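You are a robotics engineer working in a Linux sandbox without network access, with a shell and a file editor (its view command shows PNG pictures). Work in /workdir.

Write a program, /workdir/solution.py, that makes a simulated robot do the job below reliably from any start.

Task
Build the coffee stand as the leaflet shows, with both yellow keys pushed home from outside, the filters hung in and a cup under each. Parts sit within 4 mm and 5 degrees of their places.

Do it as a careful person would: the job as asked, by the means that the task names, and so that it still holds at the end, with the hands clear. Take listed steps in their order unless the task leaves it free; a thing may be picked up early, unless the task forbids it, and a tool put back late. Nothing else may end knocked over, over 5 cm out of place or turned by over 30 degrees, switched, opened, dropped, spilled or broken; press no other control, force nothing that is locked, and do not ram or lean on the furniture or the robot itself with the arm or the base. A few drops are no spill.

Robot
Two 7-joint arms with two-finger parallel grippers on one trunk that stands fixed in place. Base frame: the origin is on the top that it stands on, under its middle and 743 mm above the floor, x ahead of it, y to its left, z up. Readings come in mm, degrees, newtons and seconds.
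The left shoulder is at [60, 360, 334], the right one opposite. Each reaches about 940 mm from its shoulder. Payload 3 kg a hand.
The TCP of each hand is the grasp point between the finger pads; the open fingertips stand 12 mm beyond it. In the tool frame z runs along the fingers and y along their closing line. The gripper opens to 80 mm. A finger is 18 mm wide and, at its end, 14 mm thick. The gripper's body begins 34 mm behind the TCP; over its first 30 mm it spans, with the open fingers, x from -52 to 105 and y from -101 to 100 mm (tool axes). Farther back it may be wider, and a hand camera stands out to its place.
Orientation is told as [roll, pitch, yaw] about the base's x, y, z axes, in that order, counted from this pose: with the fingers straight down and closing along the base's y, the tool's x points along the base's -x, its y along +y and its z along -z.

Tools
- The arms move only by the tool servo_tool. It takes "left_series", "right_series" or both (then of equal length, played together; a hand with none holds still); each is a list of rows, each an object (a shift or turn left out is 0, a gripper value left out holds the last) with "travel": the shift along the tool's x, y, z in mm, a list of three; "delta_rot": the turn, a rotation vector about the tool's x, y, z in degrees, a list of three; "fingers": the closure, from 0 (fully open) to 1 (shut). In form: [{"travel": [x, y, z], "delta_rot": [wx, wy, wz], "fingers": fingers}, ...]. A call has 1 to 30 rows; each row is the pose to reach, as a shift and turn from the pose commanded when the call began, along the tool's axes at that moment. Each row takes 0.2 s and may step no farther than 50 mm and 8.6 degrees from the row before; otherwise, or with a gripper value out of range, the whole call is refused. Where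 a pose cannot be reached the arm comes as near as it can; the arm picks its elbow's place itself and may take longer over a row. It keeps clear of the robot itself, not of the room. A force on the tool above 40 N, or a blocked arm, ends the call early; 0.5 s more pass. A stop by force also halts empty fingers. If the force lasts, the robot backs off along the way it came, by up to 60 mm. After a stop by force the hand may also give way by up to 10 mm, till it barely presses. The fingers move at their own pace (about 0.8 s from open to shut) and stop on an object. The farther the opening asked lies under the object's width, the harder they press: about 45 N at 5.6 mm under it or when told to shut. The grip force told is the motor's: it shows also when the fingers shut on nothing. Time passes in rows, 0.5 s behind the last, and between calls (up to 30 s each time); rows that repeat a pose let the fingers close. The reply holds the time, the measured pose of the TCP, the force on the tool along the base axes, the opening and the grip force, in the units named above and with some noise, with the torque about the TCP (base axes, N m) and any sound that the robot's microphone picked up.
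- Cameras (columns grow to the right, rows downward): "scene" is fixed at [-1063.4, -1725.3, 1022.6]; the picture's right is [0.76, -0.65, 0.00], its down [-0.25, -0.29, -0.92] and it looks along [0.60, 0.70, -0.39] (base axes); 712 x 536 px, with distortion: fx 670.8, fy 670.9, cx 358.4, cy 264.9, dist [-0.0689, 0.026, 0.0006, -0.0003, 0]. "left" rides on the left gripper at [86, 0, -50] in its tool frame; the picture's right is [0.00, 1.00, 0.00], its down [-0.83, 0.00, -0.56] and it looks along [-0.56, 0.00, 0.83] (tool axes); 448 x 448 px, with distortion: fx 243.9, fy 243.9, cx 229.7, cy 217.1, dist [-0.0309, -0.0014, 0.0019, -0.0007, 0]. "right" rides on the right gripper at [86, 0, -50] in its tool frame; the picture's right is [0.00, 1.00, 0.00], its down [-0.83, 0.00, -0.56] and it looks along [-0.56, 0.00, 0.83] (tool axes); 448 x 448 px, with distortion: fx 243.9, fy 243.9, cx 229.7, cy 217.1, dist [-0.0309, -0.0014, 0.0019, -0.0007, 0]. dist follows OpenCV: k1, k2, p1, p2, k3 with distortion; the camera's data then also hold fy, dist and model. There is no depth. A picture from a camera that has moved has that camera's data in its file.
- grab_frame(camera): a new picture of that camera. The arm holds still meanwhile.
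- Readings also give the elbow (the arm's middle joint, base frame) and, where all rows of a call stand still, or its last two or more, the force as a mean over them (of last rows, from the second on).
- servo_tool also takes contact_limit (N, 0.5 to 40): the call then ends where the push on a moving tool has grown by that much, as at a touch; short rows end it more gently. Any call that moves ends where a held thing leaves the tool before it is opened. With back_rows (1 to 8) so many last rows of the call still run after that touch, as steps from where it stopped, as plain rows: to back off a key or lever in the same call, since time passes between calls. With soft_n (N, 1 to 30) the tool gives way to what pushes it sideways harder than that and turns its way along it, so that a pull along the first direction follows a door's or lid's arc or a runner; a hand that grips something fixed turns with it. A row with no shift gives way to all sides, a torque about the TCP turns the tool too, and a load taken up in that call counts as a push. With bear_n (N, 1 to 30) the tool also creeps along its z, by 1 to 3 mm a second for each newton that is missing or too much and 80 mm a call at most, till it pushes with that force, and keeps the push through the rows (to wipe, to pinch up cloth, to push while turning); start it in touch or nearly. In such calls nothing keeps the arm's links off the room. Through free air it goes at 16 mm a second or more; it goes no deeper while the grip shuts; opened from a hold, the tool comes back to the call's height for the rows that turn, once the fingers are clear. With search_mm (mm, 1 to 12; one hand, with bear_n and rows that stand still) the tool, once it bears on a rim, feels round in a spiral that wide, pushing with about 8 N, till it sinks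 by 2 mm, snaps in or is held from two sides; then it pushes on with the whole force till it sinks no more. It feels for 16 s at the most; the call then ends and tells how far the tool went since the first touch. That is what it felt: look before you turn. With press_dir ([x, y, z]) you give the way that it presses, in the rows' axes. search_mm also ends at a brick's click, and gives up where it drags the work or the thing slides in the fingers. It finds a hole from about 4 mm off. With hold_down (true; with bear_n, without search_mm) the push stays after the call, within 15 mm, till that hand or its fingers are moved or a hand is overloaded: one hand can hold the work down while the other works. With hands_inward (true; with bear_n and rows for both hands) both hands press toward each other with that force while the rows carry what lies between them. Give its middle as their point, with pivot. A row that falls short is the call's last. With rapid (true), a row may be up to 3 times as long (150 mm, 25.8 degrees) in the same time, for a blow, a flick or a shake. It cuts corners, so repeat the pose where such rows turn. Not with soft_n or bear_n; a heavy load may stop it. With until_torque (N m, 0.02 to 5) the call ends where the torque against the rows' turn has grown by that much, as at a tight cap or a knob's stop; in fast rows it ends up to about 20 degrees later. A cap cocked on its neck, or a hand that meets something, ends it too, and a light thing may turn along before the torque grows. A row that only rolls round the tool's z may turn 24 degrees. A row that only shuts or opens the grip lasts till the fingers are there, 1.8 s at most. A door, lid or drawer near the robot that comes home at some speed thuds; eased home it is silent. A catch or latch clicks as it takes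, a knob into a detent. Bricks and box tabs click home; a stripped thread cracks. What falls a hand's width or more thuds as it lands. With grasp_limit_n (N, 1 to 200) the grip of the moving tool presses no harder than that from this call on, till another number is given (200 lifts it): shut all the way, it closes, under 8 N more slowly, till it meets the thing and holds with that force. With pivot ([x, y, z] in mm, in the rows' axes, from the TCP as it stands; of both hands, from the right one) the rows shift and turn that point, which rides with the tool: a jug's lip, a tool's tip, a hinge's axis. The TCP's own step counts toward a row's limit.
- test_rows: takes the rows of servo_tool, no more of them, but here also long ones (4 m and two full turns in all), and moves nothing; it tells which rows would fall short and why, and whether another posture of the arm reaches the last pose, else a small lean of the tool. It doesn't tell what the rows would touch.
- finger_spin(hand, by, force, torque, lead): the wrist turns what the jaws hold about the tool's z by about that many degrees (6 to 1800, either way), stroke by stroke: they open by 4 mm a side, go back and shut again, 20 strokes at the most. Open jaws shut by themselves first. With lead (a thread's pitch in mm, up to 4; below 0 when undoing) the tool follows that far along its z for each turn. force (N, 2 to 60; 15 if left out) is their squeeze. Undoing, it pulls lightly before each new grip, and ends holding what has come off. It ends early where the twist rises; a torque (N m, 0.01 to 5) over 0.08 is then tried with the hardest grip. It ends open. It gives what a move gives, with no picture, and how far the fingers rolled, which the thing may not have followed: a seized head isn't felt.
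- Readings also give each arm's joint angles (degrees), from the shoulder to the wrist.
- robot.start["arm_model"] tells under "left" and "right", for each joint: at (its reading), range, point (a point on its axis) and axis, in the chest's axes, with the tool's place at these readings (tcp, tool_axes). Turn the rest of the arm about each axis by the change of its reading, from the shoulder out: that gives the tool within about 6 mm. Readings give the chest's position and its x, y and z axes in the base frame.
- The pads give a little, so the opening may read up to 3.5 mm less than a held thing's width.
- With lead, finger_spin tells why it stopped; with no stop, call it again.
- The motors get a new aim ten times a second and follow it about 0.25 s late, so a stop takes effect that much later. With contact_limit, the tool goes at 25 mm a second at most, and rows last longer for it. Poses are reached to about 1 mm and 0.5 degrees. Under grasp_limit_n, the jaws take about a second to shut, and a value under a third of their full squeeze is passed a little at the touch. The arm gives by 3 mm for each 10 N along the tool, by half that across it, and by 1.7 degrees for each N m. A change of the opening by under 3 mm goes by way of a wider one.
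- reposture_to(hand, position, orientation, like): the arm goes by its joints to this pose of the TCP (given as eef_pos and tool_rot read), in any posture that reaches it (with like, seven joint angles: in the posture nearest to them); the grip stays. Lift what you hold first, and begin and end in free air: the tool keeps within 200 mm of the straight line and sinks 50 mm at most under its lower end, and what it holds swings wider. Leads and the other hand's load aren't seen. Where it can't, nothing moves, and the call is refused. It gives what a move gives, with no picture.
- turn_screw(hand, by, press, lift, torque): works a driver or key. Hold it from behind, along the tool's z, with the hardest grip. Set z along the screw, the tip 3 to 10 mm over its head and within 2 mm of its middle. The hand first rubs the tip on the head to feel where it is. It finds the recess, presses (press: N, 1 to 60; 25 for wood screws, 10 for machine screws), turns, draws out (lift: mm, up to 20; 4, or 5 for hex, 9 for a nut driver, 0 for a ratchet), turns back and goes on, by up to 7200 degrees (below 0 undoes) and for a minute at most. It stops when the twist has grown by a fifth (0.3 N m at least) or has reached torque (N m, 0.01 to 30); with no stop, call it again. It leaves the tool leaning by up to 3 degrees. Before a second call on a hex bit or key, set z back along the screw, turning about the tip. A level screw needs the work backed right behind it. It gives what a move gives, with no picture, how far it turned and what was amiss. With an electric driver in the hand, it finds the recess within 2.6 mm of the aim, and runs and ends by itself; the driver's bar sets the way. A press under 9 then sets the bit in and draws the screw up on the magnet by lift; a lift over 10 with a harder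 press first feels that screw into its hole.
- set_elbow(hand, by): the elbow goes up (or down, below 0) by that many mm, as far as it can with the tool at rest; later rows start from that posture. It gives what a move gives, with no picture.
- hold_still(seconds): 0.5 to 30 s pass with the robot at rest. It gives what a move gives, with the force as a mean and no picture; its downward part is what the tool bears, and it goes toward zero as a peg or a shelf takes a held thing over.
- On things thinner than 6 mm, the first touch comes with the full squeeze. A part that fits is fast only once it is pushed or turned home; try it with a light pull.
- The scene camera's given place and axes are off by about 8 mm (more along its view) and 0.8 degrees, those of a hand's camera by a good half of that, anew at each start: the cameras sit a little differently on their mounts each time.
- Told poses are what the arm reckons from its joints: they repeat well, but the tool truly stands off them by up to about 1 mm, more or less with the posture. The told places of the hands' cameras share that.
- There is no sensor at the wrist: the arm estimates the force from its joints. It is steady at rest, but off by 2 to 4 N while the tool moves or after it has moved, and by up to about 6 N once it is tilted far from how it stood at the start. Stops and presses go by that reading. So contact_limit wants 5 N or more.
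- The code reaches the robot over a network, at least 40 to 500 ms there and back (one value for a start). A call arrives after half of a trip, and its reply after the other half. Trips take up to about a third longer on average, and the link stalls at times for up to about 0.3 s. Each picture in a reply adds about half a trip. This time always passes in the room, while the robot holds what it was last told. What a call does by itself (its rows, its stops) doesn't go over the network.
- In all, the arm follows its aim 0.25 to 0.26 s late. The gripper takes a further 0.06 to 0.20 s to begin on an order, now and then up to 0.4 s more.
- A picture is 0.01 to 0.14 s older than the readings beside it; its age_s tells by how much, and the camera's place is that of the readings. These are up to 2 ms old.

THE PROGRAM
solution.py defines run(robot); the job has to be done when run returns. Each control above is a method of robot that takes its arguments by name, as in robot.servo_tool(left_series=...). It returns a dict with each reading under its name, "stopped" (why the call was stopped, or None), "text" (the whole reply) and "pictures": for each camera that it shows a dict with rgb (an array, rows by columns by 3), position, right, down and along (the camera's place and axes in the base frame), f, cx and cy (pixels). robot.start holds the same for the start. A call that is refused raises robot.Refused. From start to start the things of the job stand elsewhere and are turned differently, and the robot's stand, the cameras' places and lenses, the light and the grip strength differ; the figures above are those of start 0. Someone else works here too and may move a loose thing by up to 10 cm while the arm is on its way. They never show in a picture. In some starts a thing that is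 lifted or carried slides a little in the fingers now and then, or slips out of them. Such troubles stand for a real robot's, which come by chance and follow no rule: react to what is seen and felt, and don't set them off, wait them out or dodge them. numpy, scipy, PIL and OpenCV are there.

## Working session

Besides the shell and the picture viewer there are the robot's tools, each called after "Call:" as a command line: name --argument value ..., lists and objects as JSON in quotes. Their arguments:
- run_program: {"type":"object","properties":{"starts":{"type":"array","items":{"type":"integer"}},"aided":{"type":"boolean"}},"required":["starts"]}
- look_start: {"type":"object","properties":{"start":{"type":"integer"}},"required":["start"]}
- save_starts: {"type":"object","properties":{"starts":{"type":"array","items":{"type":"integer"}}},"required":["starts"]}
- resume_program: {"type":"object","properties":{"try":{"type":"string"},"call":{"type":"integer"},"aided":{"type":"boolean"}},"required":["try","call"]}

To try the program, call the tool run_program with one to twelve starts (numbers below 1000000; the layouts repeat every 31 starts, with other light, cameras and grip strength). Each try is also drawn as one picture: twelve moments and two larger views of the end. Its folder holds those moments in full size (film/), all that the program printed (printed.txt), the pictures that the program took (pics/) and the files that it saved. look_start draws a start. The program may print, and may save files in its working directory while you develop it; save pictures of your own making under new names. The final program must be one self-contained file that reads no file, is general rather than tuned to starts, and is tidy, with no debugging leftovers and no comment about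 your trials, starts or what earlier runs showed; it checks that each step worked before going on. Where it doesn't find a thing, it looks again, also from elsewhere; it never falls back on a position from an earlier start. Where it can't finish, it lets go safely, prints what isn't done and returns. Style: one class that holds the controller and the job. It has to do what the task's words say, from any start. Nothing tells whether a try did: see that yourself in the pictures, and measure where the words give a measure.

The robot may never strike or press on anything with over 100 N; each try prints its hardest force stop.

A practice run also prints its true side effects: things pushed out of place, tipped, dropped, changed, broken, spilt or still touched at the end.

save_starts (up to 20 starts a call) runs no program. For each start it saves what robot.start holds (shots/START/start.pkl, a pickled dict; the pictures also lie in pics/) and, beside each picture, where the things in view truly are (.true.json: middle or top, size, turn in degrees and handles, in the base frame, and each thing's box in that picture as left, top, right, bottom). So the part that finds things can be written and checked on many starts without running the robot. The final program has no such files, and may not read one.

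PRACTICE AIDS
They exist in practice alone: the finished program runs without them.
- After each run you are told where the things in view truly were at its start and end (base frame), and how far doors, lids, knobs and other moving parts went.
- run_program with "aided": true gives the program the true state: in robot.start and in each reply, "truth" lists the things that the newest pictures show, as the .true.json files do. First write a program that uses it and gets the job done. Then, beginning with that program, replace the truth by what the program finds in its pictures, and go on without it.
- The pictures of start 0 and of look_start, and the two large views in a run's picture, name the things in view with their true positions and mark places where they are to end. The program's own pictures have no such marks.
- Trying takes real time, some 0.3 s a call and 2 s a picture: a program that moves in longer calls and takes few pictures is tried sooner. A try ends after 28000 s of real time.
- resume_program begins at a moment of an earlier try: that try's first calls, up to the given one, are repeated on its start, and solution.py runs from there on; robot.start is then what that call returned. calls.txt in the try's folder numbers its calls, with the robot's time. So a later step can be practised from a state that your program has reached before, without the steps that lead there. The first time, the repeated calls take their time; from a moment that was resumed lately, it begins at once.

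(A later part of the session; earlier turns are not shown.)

```bash
cd /workdir; ls; wc -l src/*
```

```text
__pycache__
_sol.py
all5.sh
build.py
data.py
dev.py
devhook.py
diag.py
dry.py
e1.py
e2.py
e3.py
e4.py
ed.py
geo.py
kin.py
lg.sh
lib0.py
meas.py
mkfull.py
mont.py
par.sh
pics
plan2d.py
pr.sh
resume.txt
runs
shots
shots.py
solution.py
src
start0
sv
t1.py
t10.py
t11.py
t12.py
t13.py
t14.py
t15.py
t16.py
t17.py
t18.py
t19.py
t2.py
t3.py
t4.py
t5.py
t6.py
t7.py
t8.py
t9.py
tab.py
v
    78 src/00_head.py
   283 src/10_shapes.py
   105 src/15_grasps.py
    80 src/20_class.py
   226 src/30_fit.py
   233 src/40_find.py
   162 src/50_arm.py
   320 src/60_plan.py
    90 src/70_move.py
   149 src/80_look.py
   244 src/85_hands.py
   102 src/90_job.py
  2072 total
```

```bash
cd /workdir; cat src/00_head* src/10_shapes* src/15_grasps* src/20_class*
```

```text
"""Builds the two-cup coffee stand: uprights, cups, filter board, keys, filters.

The parts are found with the hand cameras by fitting their shapes to the pictures. Grasps and
paths are planned against those shapes, joints are closed by feel, and every step is checked.
Lengths are in mm, forces in N; poses are 4 x 4 matrices in the robot's base frame.
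"""
import functools
import itertools
from types import SimpleNamespace as Record

import cv2
import numpy as np
from scipy.spatial.transform import Rotation


# ---------------------------------------------------------------------------------- poses

def pose(position=(0, 0, 0), rotation=np.eye(3)):
    matrix = np.eye(4)
    matrix[:3, :3], matrix[:3, 3] = rotation, position
    return matrix


def shift(x=0.0, y=0.0, z=0.0):
    return pose((x, y, z))


def turn(axes, *degrees):
    angles = degrees if len(degrees) > 1 else degrees[0]
    return pose(rotation=Rotation.from_euler(axes, angles, degrees=True).as_matrix())


def twist(step):
    """The pose of a shift step[:3] and a rotation vector step[3:] in radians."""
    return pose(step[:3], Rotation.from_rotvec(step[3:]).as_matrix())


def inverse(matrix):
    return pose(-matrix[:3, 3] @ matrix[:3, :3], matrix[:3, :3].T)


def carry(matrix, points):
    return np.asarray(points, float) @ matrix[:3, :3].T + matrix[:3, 3]


def moved(matrix, vector):
    return pose(matrix[:3, 3] + vector, matrix[:3, :3])


def gap(first, second):
    """The distance and the angle in degrees between two poses."""
    angle = Rotation.from_matrix(first[:3, :3].T @ second[:3, :3]).magnitude()
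    return np.linalg.norm(first[:3, 3] - second[:3, 3]), np.degrees(angle)


def blend(first, second, share):
    spin = Rotation.from_matrix(first[:3, :3].T @ second[:3, :3]).as_rotvec()
    return pose(first[:3, 3] + share * (second[:3, 3] - first[:3, 3]),
                first[:3, :3] @ Rotation.from_rotvec(share * spin).as_matrix())


def heading(matrix, axis=0):
    return np.degrees(np.arctan2(matrix[1, axis], matrix[0, axis]))


def unit(vectors):
    return vectors / np.maximum(np.linalg.norm(vectors, axis=-1, keepdims=True), 1e-9)


def ramp(values, low, high):
    return np.clip((values - low) / (high - low), 0, 1)


def lattice(*axes):
    """Every combination of the values on the axes, one to a row."""
    return np.stack(np.meshgrid(*axes, indexing='ij'), -1).reshape(-1, len(axes)).astype(float)


# --------------------------------------------------------------------------------- shapes

def box(low, high, frame=np.eye(4)):
    low, high = np.minimum(low, high), np.maximum(low, high)
    return Record(frame=frame @ pose((low + high) / 2), half=(high - low) / 2, profile=None)


def shell(profile, half, frame=np.eye(4)):
    """All within `half` of a line of (radius, height) points that is spun about z."""
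    return Record(frame=frame, half=half, profile=np.array(profile, float))


def solid_distance(solid, points):
    """The signed distance to a solid from points that are given one to a column."""
    local = solid.frame[:3, :3].T @ (points - solid.frame[:3, 3:])
    if solid.profile is None:
        over = np.abs(local) - solid.half[:, None]
        return np.sqrt((np.maximum(over, 0) ** 2).sum(0)) + np.minimum(over.max(0), 0)
    out, up = np.diff(solid.profile, axis=0).T[..., None]
    radius, height = np.hypot(local[0], local[1]) - solid.profile[:-1, :1], local[2] - solid.profile[:-1, 1:]
    along = np.clip((radius * out + height * up) / (out ** 2 + up ** 2), 0, 1)
    return np.sqrt(((radius - along * out) ** 2 + (height - along * up) ** 2).min(0)) - solid.half


def shape_distance(body, points):
    """The signed distance from points, given in a shape's frame, to that shape."""
    points = np.ascontiguousarray(points.T)
    distance = np.min([solid_distance(solid, points) for solid in body.solids], axis=0)
    for hole in body.holes:
        distance = np.maximum(distance, -solid_distance(hole, points))
    return distance


def corners(solid):
    signs = lattice(*[(-1, 1)] * 3)
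    if solid.profile is None:
        return carry(solid.frame, signs * solid.half)
    radius, heights = solid.profile[:, 0].max(), solid.profile[:, 1]
    half = np.array([radius, radius, np.ptp(heights) / 2]) + solid.half
    return carry(solid.frame, signs * half + [0, 0, (heights.min() + heights.max()) / 2])


def ring(x, radius, z):
    angles = np.linspace(0, 2 * np.pi, 49)
    return np.c_[x + radius * np.cos(angles), radius * np.sin(angles), np.full(49, z)]


def frame_line(x, half_x, half_y, z):
    return [(x + a * half_x, b * half_y, z) for a, b in ((1, 1), (-1, 1), (-1, -1), (1, -1), (1, 1))]


def resample(line, step):
    """Evenly spaced points on a line through corners, and its direction at each."""
    line = np.array(line, float)
    reach = np.r_[0, np.cumsum(np.linalg.norm(np.diff(line, axis=0), axis=1))]
    places = np.arange(step / 2, reach[-1], step)
    piece = np.searchsorted(reach, places) - 1
    directions = unit(np.diff(line, axis=0))[piece]
    return line[piece] + directions * (places - reach[piece])[:, None], directions


def shape(solids, holes=(), lines=(), tubes=(), spun=None):
    """A body with what pictures show of it: sharp edges, round bars and a profile spun about z."""
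    hull = np.vstack([corners(solid) for solid in solids])
    samples = [(*resample(line, 0.5), 0) for line in lines]
    samples += [(*resample(line, 0.5), side * radius) for line, radius in tubes for side in (-1, 1)]
    samples = samples or [(hull, hull, 0)]
    return Record(solids=solids, holes=holes, low=hull.min(0), high=hull.max(0),
                  points=np.vstack([s[0] for s in samples]),
                  directions=np.vstack([s[1] for s in samples]),
                  radii=np.vstack([np.full((len(s[0]), 1), s[2]) for s in samples]),
                  spun=spun and resample(spun, 0.5))


def outline(body, eye):
    """Points and directions of a shape's edges as seen from an eye in the shape's frame."""
    points = [body.points + body.radii * unit(np.cross(body.directions, body.points - eye))]
    directions = [body.directions]
    if body.spun:
        profile, slope = body.spun
        cosine = (profile[:, 0] - slope[:, 0] / slope[:, 1] * (profile[:, 1] - eye[2])) / np.hypot(*eye[:2])
        seen = np.abs(cosine) < 0.9
        for side in (-1, 1):
            angle = np.arctan2(eye[1], eye[0]) + side * np.arccos(cosine[seen])
            around = np.c_[np.cos(angle), np.sin(angle), np.ones(len(angle))]
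            points.append(around * profile[seen][:, [0, 0, 1]])
            directions.append(around * slope[seen][:, [0, 0, 1]])
    return np.vstack(points), np.vstack(directions)


SIDES = (-1, 1)
MORTISE_X, SEAT_X = 125.0, 52.0         # from the stand's middle to an upright and to a cup
BASE_TOP, SEAT_Z, TENON = 30.0, 27.0, 20.0
SHOULDER_Z, BOARD_TOP = 200.0, 214.0    # the filter board's underside and top in the stand
ALONG_X = turn('y', 90)                 # spins a profile about x instead of z
SHEET = turn('y', -58)                  # the leaflet's face: x up the sheet, z out of it
BAG = [(30.8, -1), (29, -15), (26.5, -35), (21, -55), (17.3, -70), (10.7, -79), (3, -85.3)]
BASE_RIM = resample(frame_line(0, 155, 65, 7), 10)[0]
GRIP_X, GRIP_Z, GRIP_RADIUS = (60.0, 106.0), 8.7, 6.9   # the green grip of a filter


def base_shape():
    mortises = [box((s * MORTISE_X - 7.5, -18.5, 9), (s * MORTISE_X + 7.5, 18.5, 40)) for s in SIDES]
    seats = [shell([(0, SEAT_Z + 5), (26, SEAT_Z + 5)], 5, shift(s * SEAT_X)) for s in SIDES]
    lines = [frame_line(0, 155, 65, BASE_TOP)]
    lines += [frame_line(s * MORTISE_X, 7.5, 18.5, BASE_TOP) for s in SIDES]
    return shape([box((-155, -65, 0), (155, 65, BASE_TOP))], mortises + seats, lines)


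def board_shape():
    holes = [box((s * MORTISE_X - 7.5, -16.5, -9), (s * MORTISE_X + 7.5, 16.5, 23)) for s in SIDES]
    holes += [shell([(0, -9), (0, 23)], 34, shift(s * SEAT_X)) for s in SIDES]
    lines = [frame_line(0, 155, 50, 14)] + [ring(s * SEAT_X, 34, 14) for s in SIDES]
    lines += [frame_line(s * MORTISE_X, 7.5, 16.5, 14) for s in SIDES]
    return shape([box((-155, -50, 0), (155, 50, 14))], holes, lines)


def upright_shape():
    """Lying flat, x runs from its foot to its head, and z through its thickness."""
    solids = [box((0, -18, -7), (20, 18, 7)), box((20, -25, -7), (190, 25, 7)),
              box((190, -16, -7), (228, 16, 7))]
    half = [(3, 18), (20, 18), (20, 25), (190, 25), (190, 16), (222, 16)]
    lines = [[(x, s * y, z) for x, y in half] for s in SIDES for z in (-7, 7)]
    lines += [frame_line(209, 5, 5.5, z) for z in (-7, 7)]
    lines += [[(x, -14, s * z), (x, 14, s * z)] for x, z in ((0, 6), (228, 5.5)) for s in SIDES]
    return shape(solids, [box((204, -5.5, -9), (214, 5.5, 9))], lines)


def key_shape():
    """The origin lies under the head's front; x runs along the shank to the tip."""
    solids = [box((-20, -8, 0), (0, 8, 22)), box((0, -5, 0), (24, 5, 9)), box((24, -4, 0), (34, 4, 7))]
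    lines = [frame_line(-10, 10, 8, 22), [(34, -3, 6), (34, 3, 6)]]
    lines += [[(1, s * 5, 9), (24, s * 5, 9), (34, s * 3, 6)] for s in SIDES]
    lines += [[(x, s * 8, 3), (x, s * 8, 20)] for x in (-20, 0) for s in SIDES]
    lines += [frame_line(-10, 10, 8, 0.4)] + [[(1, s * 5, 0.4), (24, s * 5, 0.4)] for s in SIDES]
    return shape(solids, (), lines)


def cup_shape():
    """The handle points along x."""
    handle = [(29, 0, 49), (43, 0, 47.5), (46.5, 0, 42.5), (46.5, 0, 27), (41, 0, 20.5), (29, 0, 17)]
    solids = [shell([(0, 1.5), (24, 1.5), (26.2, 4), (26.2, 56.3)], 1.5), box((27, -2.5, 16), (48.5, 2.5, 50))]
    tubes = [(ring(0, 26.7, 56.3), 1.5), (handle, 2.8)]
    return shape(solids, (), [ring(0, 26, 1.5), ring(0, 24.3, 5)], tubes, [(27.7, 8), (27.7, 52)])


def filter_shape():
    """The origin is the middle of the rim's underside; the handle points along x."""
    near, far = GRIP_X
    solids = [shell([(r - 1.5, z + 0.5) for r, z in BAG] + [(0, -84)], 1.5),
              shell([(32, 2.5), (37.5, 2.5)], 2.5),
              shell([(0, 41), (0, near)], 1.5, shift(z=5) @ ALONG_X),
              shell([(0, near + 7.5), (0, far - 7)], GRIP_RADIUS, shift(z=GRIP_Z) @ ALONG_X)]
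    tubes = [(ring(0, 37.5, 2.5), 2.5), (ring(0, 32, 2.5), 2.5),
             ([(near + 3, 0, GRIP_Z), (far - 5, 0, GRIP_Z)], GRIP_RADIUS)]
    tubes += [([(x, -2 * y, GRIP_Z - 2 * z), (x, 2 * y, GRIP_Z + 2 * z)], 6.5)
              for x in (near + 6.5, far - 6.5) for y, z in ((1, 0), (0, 1))]
    return shape(solids, (), (), tubes, BAG)


def rack_shape():
    solids = [box((-110, -45, 88), (110, 45, 100)), box((-110, -50, 0), (110, 50, 12))]
    solids += [box((s * 110, -45, 0), (s * 98, 45, 100)) for s in SIDES]
    holes = [shell([(0, 80), (0, 110)], 34, shift(s * SEAT_X)) for s in SIDES]
    lines = [frame_line(0, 110, 45, 100)] + [ring(s * SEAT_X, 34, 100) for s in SIDES]
    return shape(solids, holes, lines)


def leaflet_shape():
    """The origin is the middle of the sheet's lower edge; x points away from the reader."""
    solids = [box((0, -212, -8), (313, 212, 0), SHEET), box((0, -212, 0), (200, 212, 6)),
              box((25, -212, 0), (200, 212, 35)), box((95, -212, 0), (200, 212, 145))]
    return shape(solids, (), [carry(SHEET, frame_line(156, 156, 210, 0))])


def trunk_shape():
    """What stands fixed on the table: the camera mast and the feet of both arms."""
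    solids = [shell([(0, 0), (0, 55)], 52, shift(-25)), box((-140, -35, 55), (32, 35, 105)),
              shell([(0, 90), (0, 900)], 26, shift(-5) @ turn('y', -9))]
    for side in SIDES:
        solids += [box((-102, side * 266, 0), (70, side * 454, 80)),
                   shell([(0, 0), (0, 85)], 72, shift(56, side * 360)),
                   shell([(0, 100), (0, 330)], 60, shift(60, side * 360))]
    return shape(solids)


def hand_solids(opening):
    """The gripper with its camera, in the tool frame."""
    solids = [box((-20, -103, -100), (20, 103, -34)), box((-53, -17, -83), (-20, 17, -44)),
              box((-13, -14, -26), (13, 14, 2), shift(86, 0, -50) @ turn('y', -34)),
              box((0, -5, -5), (65, 5, 5), shift(25, 0, -98) @ turn('y', -24))]
    for side in SIDES:
        face = side * opening / 2
        solids += [box((-9, face, -5), (9, face + side * 14, 12)),
                   box((-9.5, face + side * 9, -14), (9.5, face + side * 20, -5)),
                   box((-10.5, face + side * 14, -34), (10.5, face + side * 27, -14))]
    return solids


def surface(body, step):
    """Points about `step` apart on a shape's surface."""
    points = lattice(*[np.linspace(low, high, int((high - low) / step) + 2) for low, high in zip(body.low, body.high)])
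    points = points[np.abs(shape_distance(body, points)) < 0.6 * step]
    for _ in range(2):
        slope = [shape_distance(body, points + d) - shape_distance(body, points - d) for d in 0.1 * np.eye(3)]
        points = points - unit(np.transpose(slope)) * shape_distance(body, points)[:, None]
    return points


def hand_balls(opening):
    return hand_cover(int(round(opening)))


@functools.cache
def hand_cover(opening):
    """The hand up to the wrist as points in the tool frame, with the room that each needs."""
    balls = [(x, y, -88, 17) for x in (-17, 17) for y in (-30, 0, 30)]
    balls += [(0, 0, z, 48) for z in (-145, -175, -205, -235, -255)]
    balls += [(-r, s * r, z, 27) for r in (32, 50) for z in (-130, -142) for s in SIDES]
    balls += [(0, s * 55, -122, 22) for s in SIDES]
    for i, solid in enumerate(hand_solids(opening)):
        points = surface(shape([solid]), 11 if i < 4 else 6)
        balls += list(np.c_[points, np.full(len(points), 2.5 if i < 4 else 0)])
    return np.array(balls)


@functools.cache
def load_points(kind):
    return surface(SHAPES[kind], dict(key=6, cup=8, filter=8, leaflet=25, trunk=25).get(kind, 11))


def pad_edges(opening):
    """The edges of both dark finger pads, with the direction that leads off the pad."""
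    edges = []
    for side in SIDES:
        inner, outer = side * (opening / 2 + 3), side * (opening / 2 + 8.5)
        edges += [([(9, inner, 12), (9, outer, 12)], (0, 0, 1)),
                  ([(9, outer, 11), (9, outer, -4)], (0, side, 0)),
                  ([(8, outer, -5), (-8, outer, -5)], (0, side, 0)),
                  ([(-9, outer, -5), (-9, inner, -5)], (-1, 0, 0))]
    samples = [(*resample(line, 1.5), away) for line, away in edges]
    return (np.vstack([s[0] for s in samples]), np.vstack([s[1] for s in samples]),
            np.vstack([np.tile(s[2], (len(s[0]), 1)) for s in samples]))


SHAPES = dict(base=base_shape(), board=board_shape(), upright=upright_shape(), key=key_shape(),
              cup=cup_shape(), filter=filter_shape(), rack=rack_shape(), leaflet=leaflet_shape(),
              trunk=trunk_shape(),
              beyond=shape([box((765, -600, 0), (1000, 300, 1400))]),       # the post behind the table
              clutter=shape([box((140, -900, 0), (900, 600, 270))]))        # what may stand on it, unseen


def part(kind, placed):
    """A thing in the room; `seat` tells its place in the stand once it is there."""
    return Record(identity=object(), kind=kind, pose=placed, seat=None, in_hand=None, sure=True, checked=False,
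                  shifts=0, match=0.0, seen=0)


def points_of(thing):
    return carry(thing.pose, load_points(thing.kind))


def distance_to(things, points, reach):
    """The signed distance from each point to the nearest thing, or `reach` where that is less."""
    reach = np.broadcast_to(reach, len(points)).astype(float)
    nearest = reach.copy()
    if not len(points):
        return nearest
    points = np.ascontiguousarray(points.T)
    low, high = points.min(1) - reach.max(), points.max(1) + reach.max()
    for thing in things:
        body, spin = SHAPES[thing.kind], thing.pose[:3, :3]
        centre, half = (body.low + body.high) / 2, (body.high - body.low) / 2
        middle, extent = carry(thing.pose, centre), np.abs(spin) @ half
        if (middle + extent < low).any() or (middle - extent > high).any():
            continue
        local = spin.T @ (points - middle[:, None])
        near = np.flatnonzero((np.abs(local) - half[:, None]).max(0) < np.maximum(nearest, 0))
        if len(near):
            nearest[near] = np.minimum(nearest[near], shape_distance(body, local[:, near].T + centre))
    return nearest


# --------------------------------------------------------------------------------- grasps

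DOWN = turn('y', 180)       # the tool at roll, pitch and yaw zero
UP = np.array([0, 0, 1.0])


def grasp(frame, width, cost, opening=None, seats=True):
    """A way to hold a thing: the tool's pose in the thing's frame, and the width between the pads.

    With `seats` false, it serves only to move the thing about the table.
    """
    return Record(pose=frame, width=width, cost=cost, opening=opening or min(width + 24, 80), seats=seats)


def from_above(x, tilts, floor=0.0):
    """Tool poses that close across x with the fingertips just over the floor, leaning along x."""
    for tilt, yaw in itertools.product(tilts, (0, 180)):
        height = floor + 1.8 + 12 * np.cos(np.radians(tilt)) + 9 * np.sin(np.radians(abs(tilt)))
        yield shift(x, 0, height) @ turn('y', tilt) @ turn('z', yaw) @ DOWN, tilt, yaw


def bridge_grasps(floor, width, tilts):
    """The fingers go into the two round holes and take the bridge between them."""
    return [grasp(turn('z', 90) @ frame, width, abs(tilt) / 40, 60) for frame, tilt, _ in from_above(0, tilts, floor)]


def upright_grasps(_):
    """A lean toward the head, with the camera toward the foot, shows the tenon best."""
    return [grasp(frame, 50 if x < 190 else 32, abs(x - 90) / 60 + abs(tilt - 32) / 60, seats=yaw == 0 and x < 150)
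            for x in (32, 60, 90, 115, 140, 165, 204, 219)
            for frame, tilt, yaw in from_above(x, (-45, -35, -20, 0, 12, 24, 34, 45), floor=-7)]


def cup_grasps(_):
    around = [grasp(turn('z', yaw) @ shift(z=42) @ turn('y', tilt) @ DOWN, 55.5, abs(tilt) / 40)
              for yaw in range(0, 360, 10) for tilt in (0, -15, 15, -30, 30, -45, 45)]
    by_wall = [grasp(turn('z', yaw) @ shift(0, 26.5 * side, 50) @ DOWN, 3, 1.5, 24, False)
               for yaw in range(0, 360, 15) for side in SIDES]
    return around + by_wall


def key_grasps(up):
    """Across the head, or end to end where the key only has to be moved or set upright."""
    across = [grasp(frame, 16, abs(tilt) / 40 + 0.3 * (yaw == 0), 34)
              for frame, tilt, yaw in from_above(-12, (0, -15, 15, -30, 30, -40, 40, -48, 48))]
    if up[2] > 0.7:
        return across + [grasp(shift(7) @ turn('z', 90) @ frame, 54, 1 + abs(tilt) / 40, 74, False)
                         for frame, tilt, _ in from_above(0, (0, -20, 20, -35, 35, -47, 47))]
    return [grasp(shift(7, 0, 3) @ turn('x', -roll * np.sign(up[1])) @ turn('z', yaw) @ DOWN @ shift(z=-9), 54, 1, 74, False)
            for roll in (40, 45, 50) for yaw in (90, -90)]


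def pinches():
    """From above, around the back of a key's head and the far face of the tenon that it goes through."""
    return [grasp(shift(-3) @ turn('z', 90) @ frame, 34, abs(tilt) / 40, 60)
            for frame, tilt, _ in from_above(0, (0, -12, 12, -24, 24), floor=9.7)]


def filter_grasps(up):
    """By the green grip; where the filter only has to be moved, also by its ring, its rim or its bag."""
    upmost = np.degrees(np.arctan2(-up[1], up[2]))
    rolls = [0] + [s * roll for roll in (7, 14, 22, 32, 45, 60, 75, 90, 110, 130, 150, 170) for s in SIDES]
    by_grip = [grasp(shift(x, 0, GRIP_Z) @ turn('x', upmost + roll) @ turn('y', tilt) @ turn('z', yaw) @ DOWN
                     @ shift(z=-depth), 13.5, abs(tilt) / 60 + abs(x - 76) / 40 + depth / 8, 30)
               for x in (76, 92) for roll in rolls for depth in (3, 7)
               for tilt in (-50, -35, -20, -10, 0, 10, 20, 35, 50) for yaw in (0, 180)]
    by_ring = [grasp(turn('z', around) @ shift(44, 0, 2.5) @ turn('y', 90) @ turn('z', yaw) @ DOWN, 5, 3, 22, False)
               for around in range(0, 360, 15) for yaw in (90, -90)]
    by_rim = [grasp(turn('z', around) @ shift(0, 35, 4) @ turn('y', tilt) @ turn('z', yaw) @ DOWN, 10, 3, 28, False)
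              for around in range(0, 360, 15) for tilt in (0, -20, 20, -40, 40) for yaw in (0, 180)]
    by_bag = [grasp(turn('z', around) @ shift(z=-25) @ turn('y', 90 + tilt) @ turn('z', yaw) @ DOWN @ shift(z=-6),
                    55, 3, 76, False) for around in range(0, 360, 15) for tilt in (0, 20, 40, 60) for yaw in (0, 180)]
    return by_grip + by_ring + by_rim + by_bag


GRASPS = dict(upright=upright_grasps, cup=cup_grasps, key=key_grasps, filter=filter_grasps,
              board=lambda _: bridge_grasps(0, 38, (0, -12, 12, -24, 24)),
              rack=lambda _: bridge_grasps(80, 38, (0, -15, 15, -30, 30, -42, 42, -50, 50)),
              base=lambda _: bridge_grasps(SEAT_Z - 1, 43, (0, -12, 12, -24, 24)))


def spot(placed, way, cost=0.0, place=None, side=None, final=False, after=None):
    """A goal: a pose and the way to it as offsets. One in the stand has a `place` and a `side` in it."""
    return Record(identity=object(), pose=placed, way=way, cost=cost, place=place, side=side, final=final,
                  after=placed if after is None else after)


def sides_of(kind):
    return SIDES[:LOOKS[kind].count]


def lying(kind, turned=np.eye(4), settled=None, cost=0.0):
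    """How a thing is put on the table, and how it lies `after` it is let go."""
    placed = turned @ pose(-(SHAPES[kind].low + SHAPES[kind].high) / 2)
    placed[2, 3] -= carry(placed, load_points(kind))[:, 2].min()
    if settled is None:
        return Record(pose=placed, after=placed, cost=cost)
    after = lying(kind, settled).pose
    tip = [0, 0, SHAPES[kind].low[2]]
    return Record(pose=placed, after=moved(after, (carry(placed, tip) - carry(after, tip)) * [1, 1, 0]), cost=cost)


LYING = {kind: [lying(kind)] for kind in ('upright', 'cup', 'board', 'key', 'rack')}
LYING['filter'] = [lying('filter', turn('xy', s * roll, dip), turn('xy', s * 71.4, 20), cost)
                   for roll, dip, cost in ((71.4, 20, 0), (71.4, 20, 0), (55, 12, 0.6), (40, 6, 1.2)) for s in SIDES]
HANDS = ('left', 'right')
MOUNT = pose((86, 0, -50), Rotation.from_matrix(
    [[0, -0.8268, -0.5625], [1, 0, 0], [0, -0.5625, 0.8268]]).as_matrix())   # a hand's camera
FLAT = np.array([1.0, 1, 0, 0, 0, 1])               # how a thing on a level top is free to move
HELD = np.array([1, 0.04, 1, 0.03, 1, 0.03])        # and how one between the pads is
GRIPPED = np.array([1, 0.3, 1, 1, 1, 0.3])          # or one that is held by a round bar
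FIRM = np.array([0.08, 0.08, 0, 0, 0, 0.008])       # and the stand, whose place is well known
FREE = np.ones(6)
REST = np.radians([0, 0, 0, 120, 0, 60, -20])       # the posture that the arms are drawn to
PARKED = np.radians([-55, -28, 0, 128, 0, 80, -20])  # an arm that waits, turned outward
EASE = np.array([0.3, 0.6, 1.0, 0.3, 0.7, 0.5, 0.1])  # how strongly each joint is drawn to it
POSTURE_SEEDS = np.radians([[0, 0, 0, 120, 0, 60, 50], [0, 0, 0, 120, 0, 60, -140],
                            [-45, 20, 60, 120, -60, 70, -45], [45, 20, -60, 120, 60, 70, -45],
                            [70, 45, -80, 150, 90, 60, -45], [-90, 65, 85, 150, -58, 90, -140],     # for places near by
                            [0, 0, 0, 150, -145, 10, 50], [0, 0, 0, 150, 145, 10, -140]])
HOVER = 90.0                                        # from this far the hand comes in to a grasp
LOWERING = [HOVER * UP, 25 * UP]                    # the way on which a thing is put on the table
ASIDE = dict(key=3, cup=3, filter=3, board=3.5, upright=4, rack=6)   # the cost of putting a thing aside
BRIEF, FAIR, THOROUGH = 25, 70, 400                 # how many grasps are weighed for a move
DETOUR = 3.0                                        # the cost of one more move
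ASKEW = (180, 160, 200, 140, 220, 25, -25, 45, -45)    # turns at which a filter may hang for a while
STEPS = ('base', 'upright', 'cup', 'board', 'key', 'filter')        # the leaflet's order
TABLE = ((-50, 850), (-830, 560))                   # the spans of x and y in which things are sought
SURVEY = [('left', (330, 60, 450), 24, 0), ('left', (330, -30, 400), 15, 70),    # the camera's place, pitch and yaw
          ('left', (330, 300, 450), 24, 0), ('left', (300, 220, 400), 0, -80),
          ('right', (330, -170, 450), 24, 0), ('right', (300, -250, 420), 10, -80),
          ('right', (330, -430, 450), 24, 0), ('right', (400, -430, 420), 0, 0),
          ('right', (300, -380, 400), 0, 80), ('right', (480, -620, 450), 34, 0),
          ('right', (330, -660, 450), 24, 0), ('right', (150, -660, 450), 28, -70)]


def looks(count, colour, least, top=0, rest=0, band=15, yaws=(0,), freedom=FLAT):
    """How a kind of thing is found: by its colour at height `top`, lying with its origin at `rest`."""
    return Record(count=count, colour=colour, least=least, top=top, rest=rest, band=band, yaws=yaws,
                  freedom=freedom)


LOOKS = dict(base=looks(1, 'wood', 0.4, 30, yaws=range(0, 180, 3)),
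             board=looks(1, 'wood', 0.4, 14, yaws=range(0, 180, 3)),
             rack=looks(1, 'tan', 0.3, 100, yaws=range(0, 180, 4)),
             leaflet=looks(1, 'white', 0.4, 3, band=25, yaws=range(0, 180, 3)),
             cup=looks(2, 'white', 0.45, 57, band=10),
             upright=looks(2, 'wood', 0.4, 14, rest=7, yaws=range(0, 180, 4)),
             filter=looks(2, 'green', 0.55, freedom=FREE),
             key=looks(2, 'yellow', 0.6))
KEY_RESTS = [np.eye(4)] + [shift(0, 9 * s, 8) @ turn('x', 90 * s) for s in SIDES]


def toll(thing):
    """The cost of putting a thing aside; it grows each time."""
    return ASIDE[thing.kind] * (1 + thing.shifts)


Setback = RuntimeError      # a step went wrong, and has to be tried anew


class CoffeeStand:
    """The controller for both arms, and the job."""
    chatty = False  #DEV
    def note(self, *a): pass  #DEV
    def checkpoint(self): pass  #DEV

    def __init__(self, robot):
        self.robot = robot
        self.state = robot.start
        self.things = [part('trunk', np.eye(4)), part('beyond', np.eye(4))]
        self.mount = {hand: MOUNT for hand in HANDS}
        self.table_tint = {}
        self.arms = {hand: self.arm_model(hand) for hand in HANDS}
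        self.held = {hand: None for hand in HANDS}
        self.grip = {}                  # how far each hand was open when it took hold
        self.failures = []              # the grasps that went wrong
        self.sited = False
        self.top = np.zeros((0, 2))     # points well within the table's top
        self.nooks = []                 # places on it where a thing may have been overlooked
        self.site = None                # where the base is still to go
        self.rack_home = None           # where the rack is to go back to
        self.front = np.array([-1.0, -0.01, 0])
        self.chance = np.random.default_rng(0)
```

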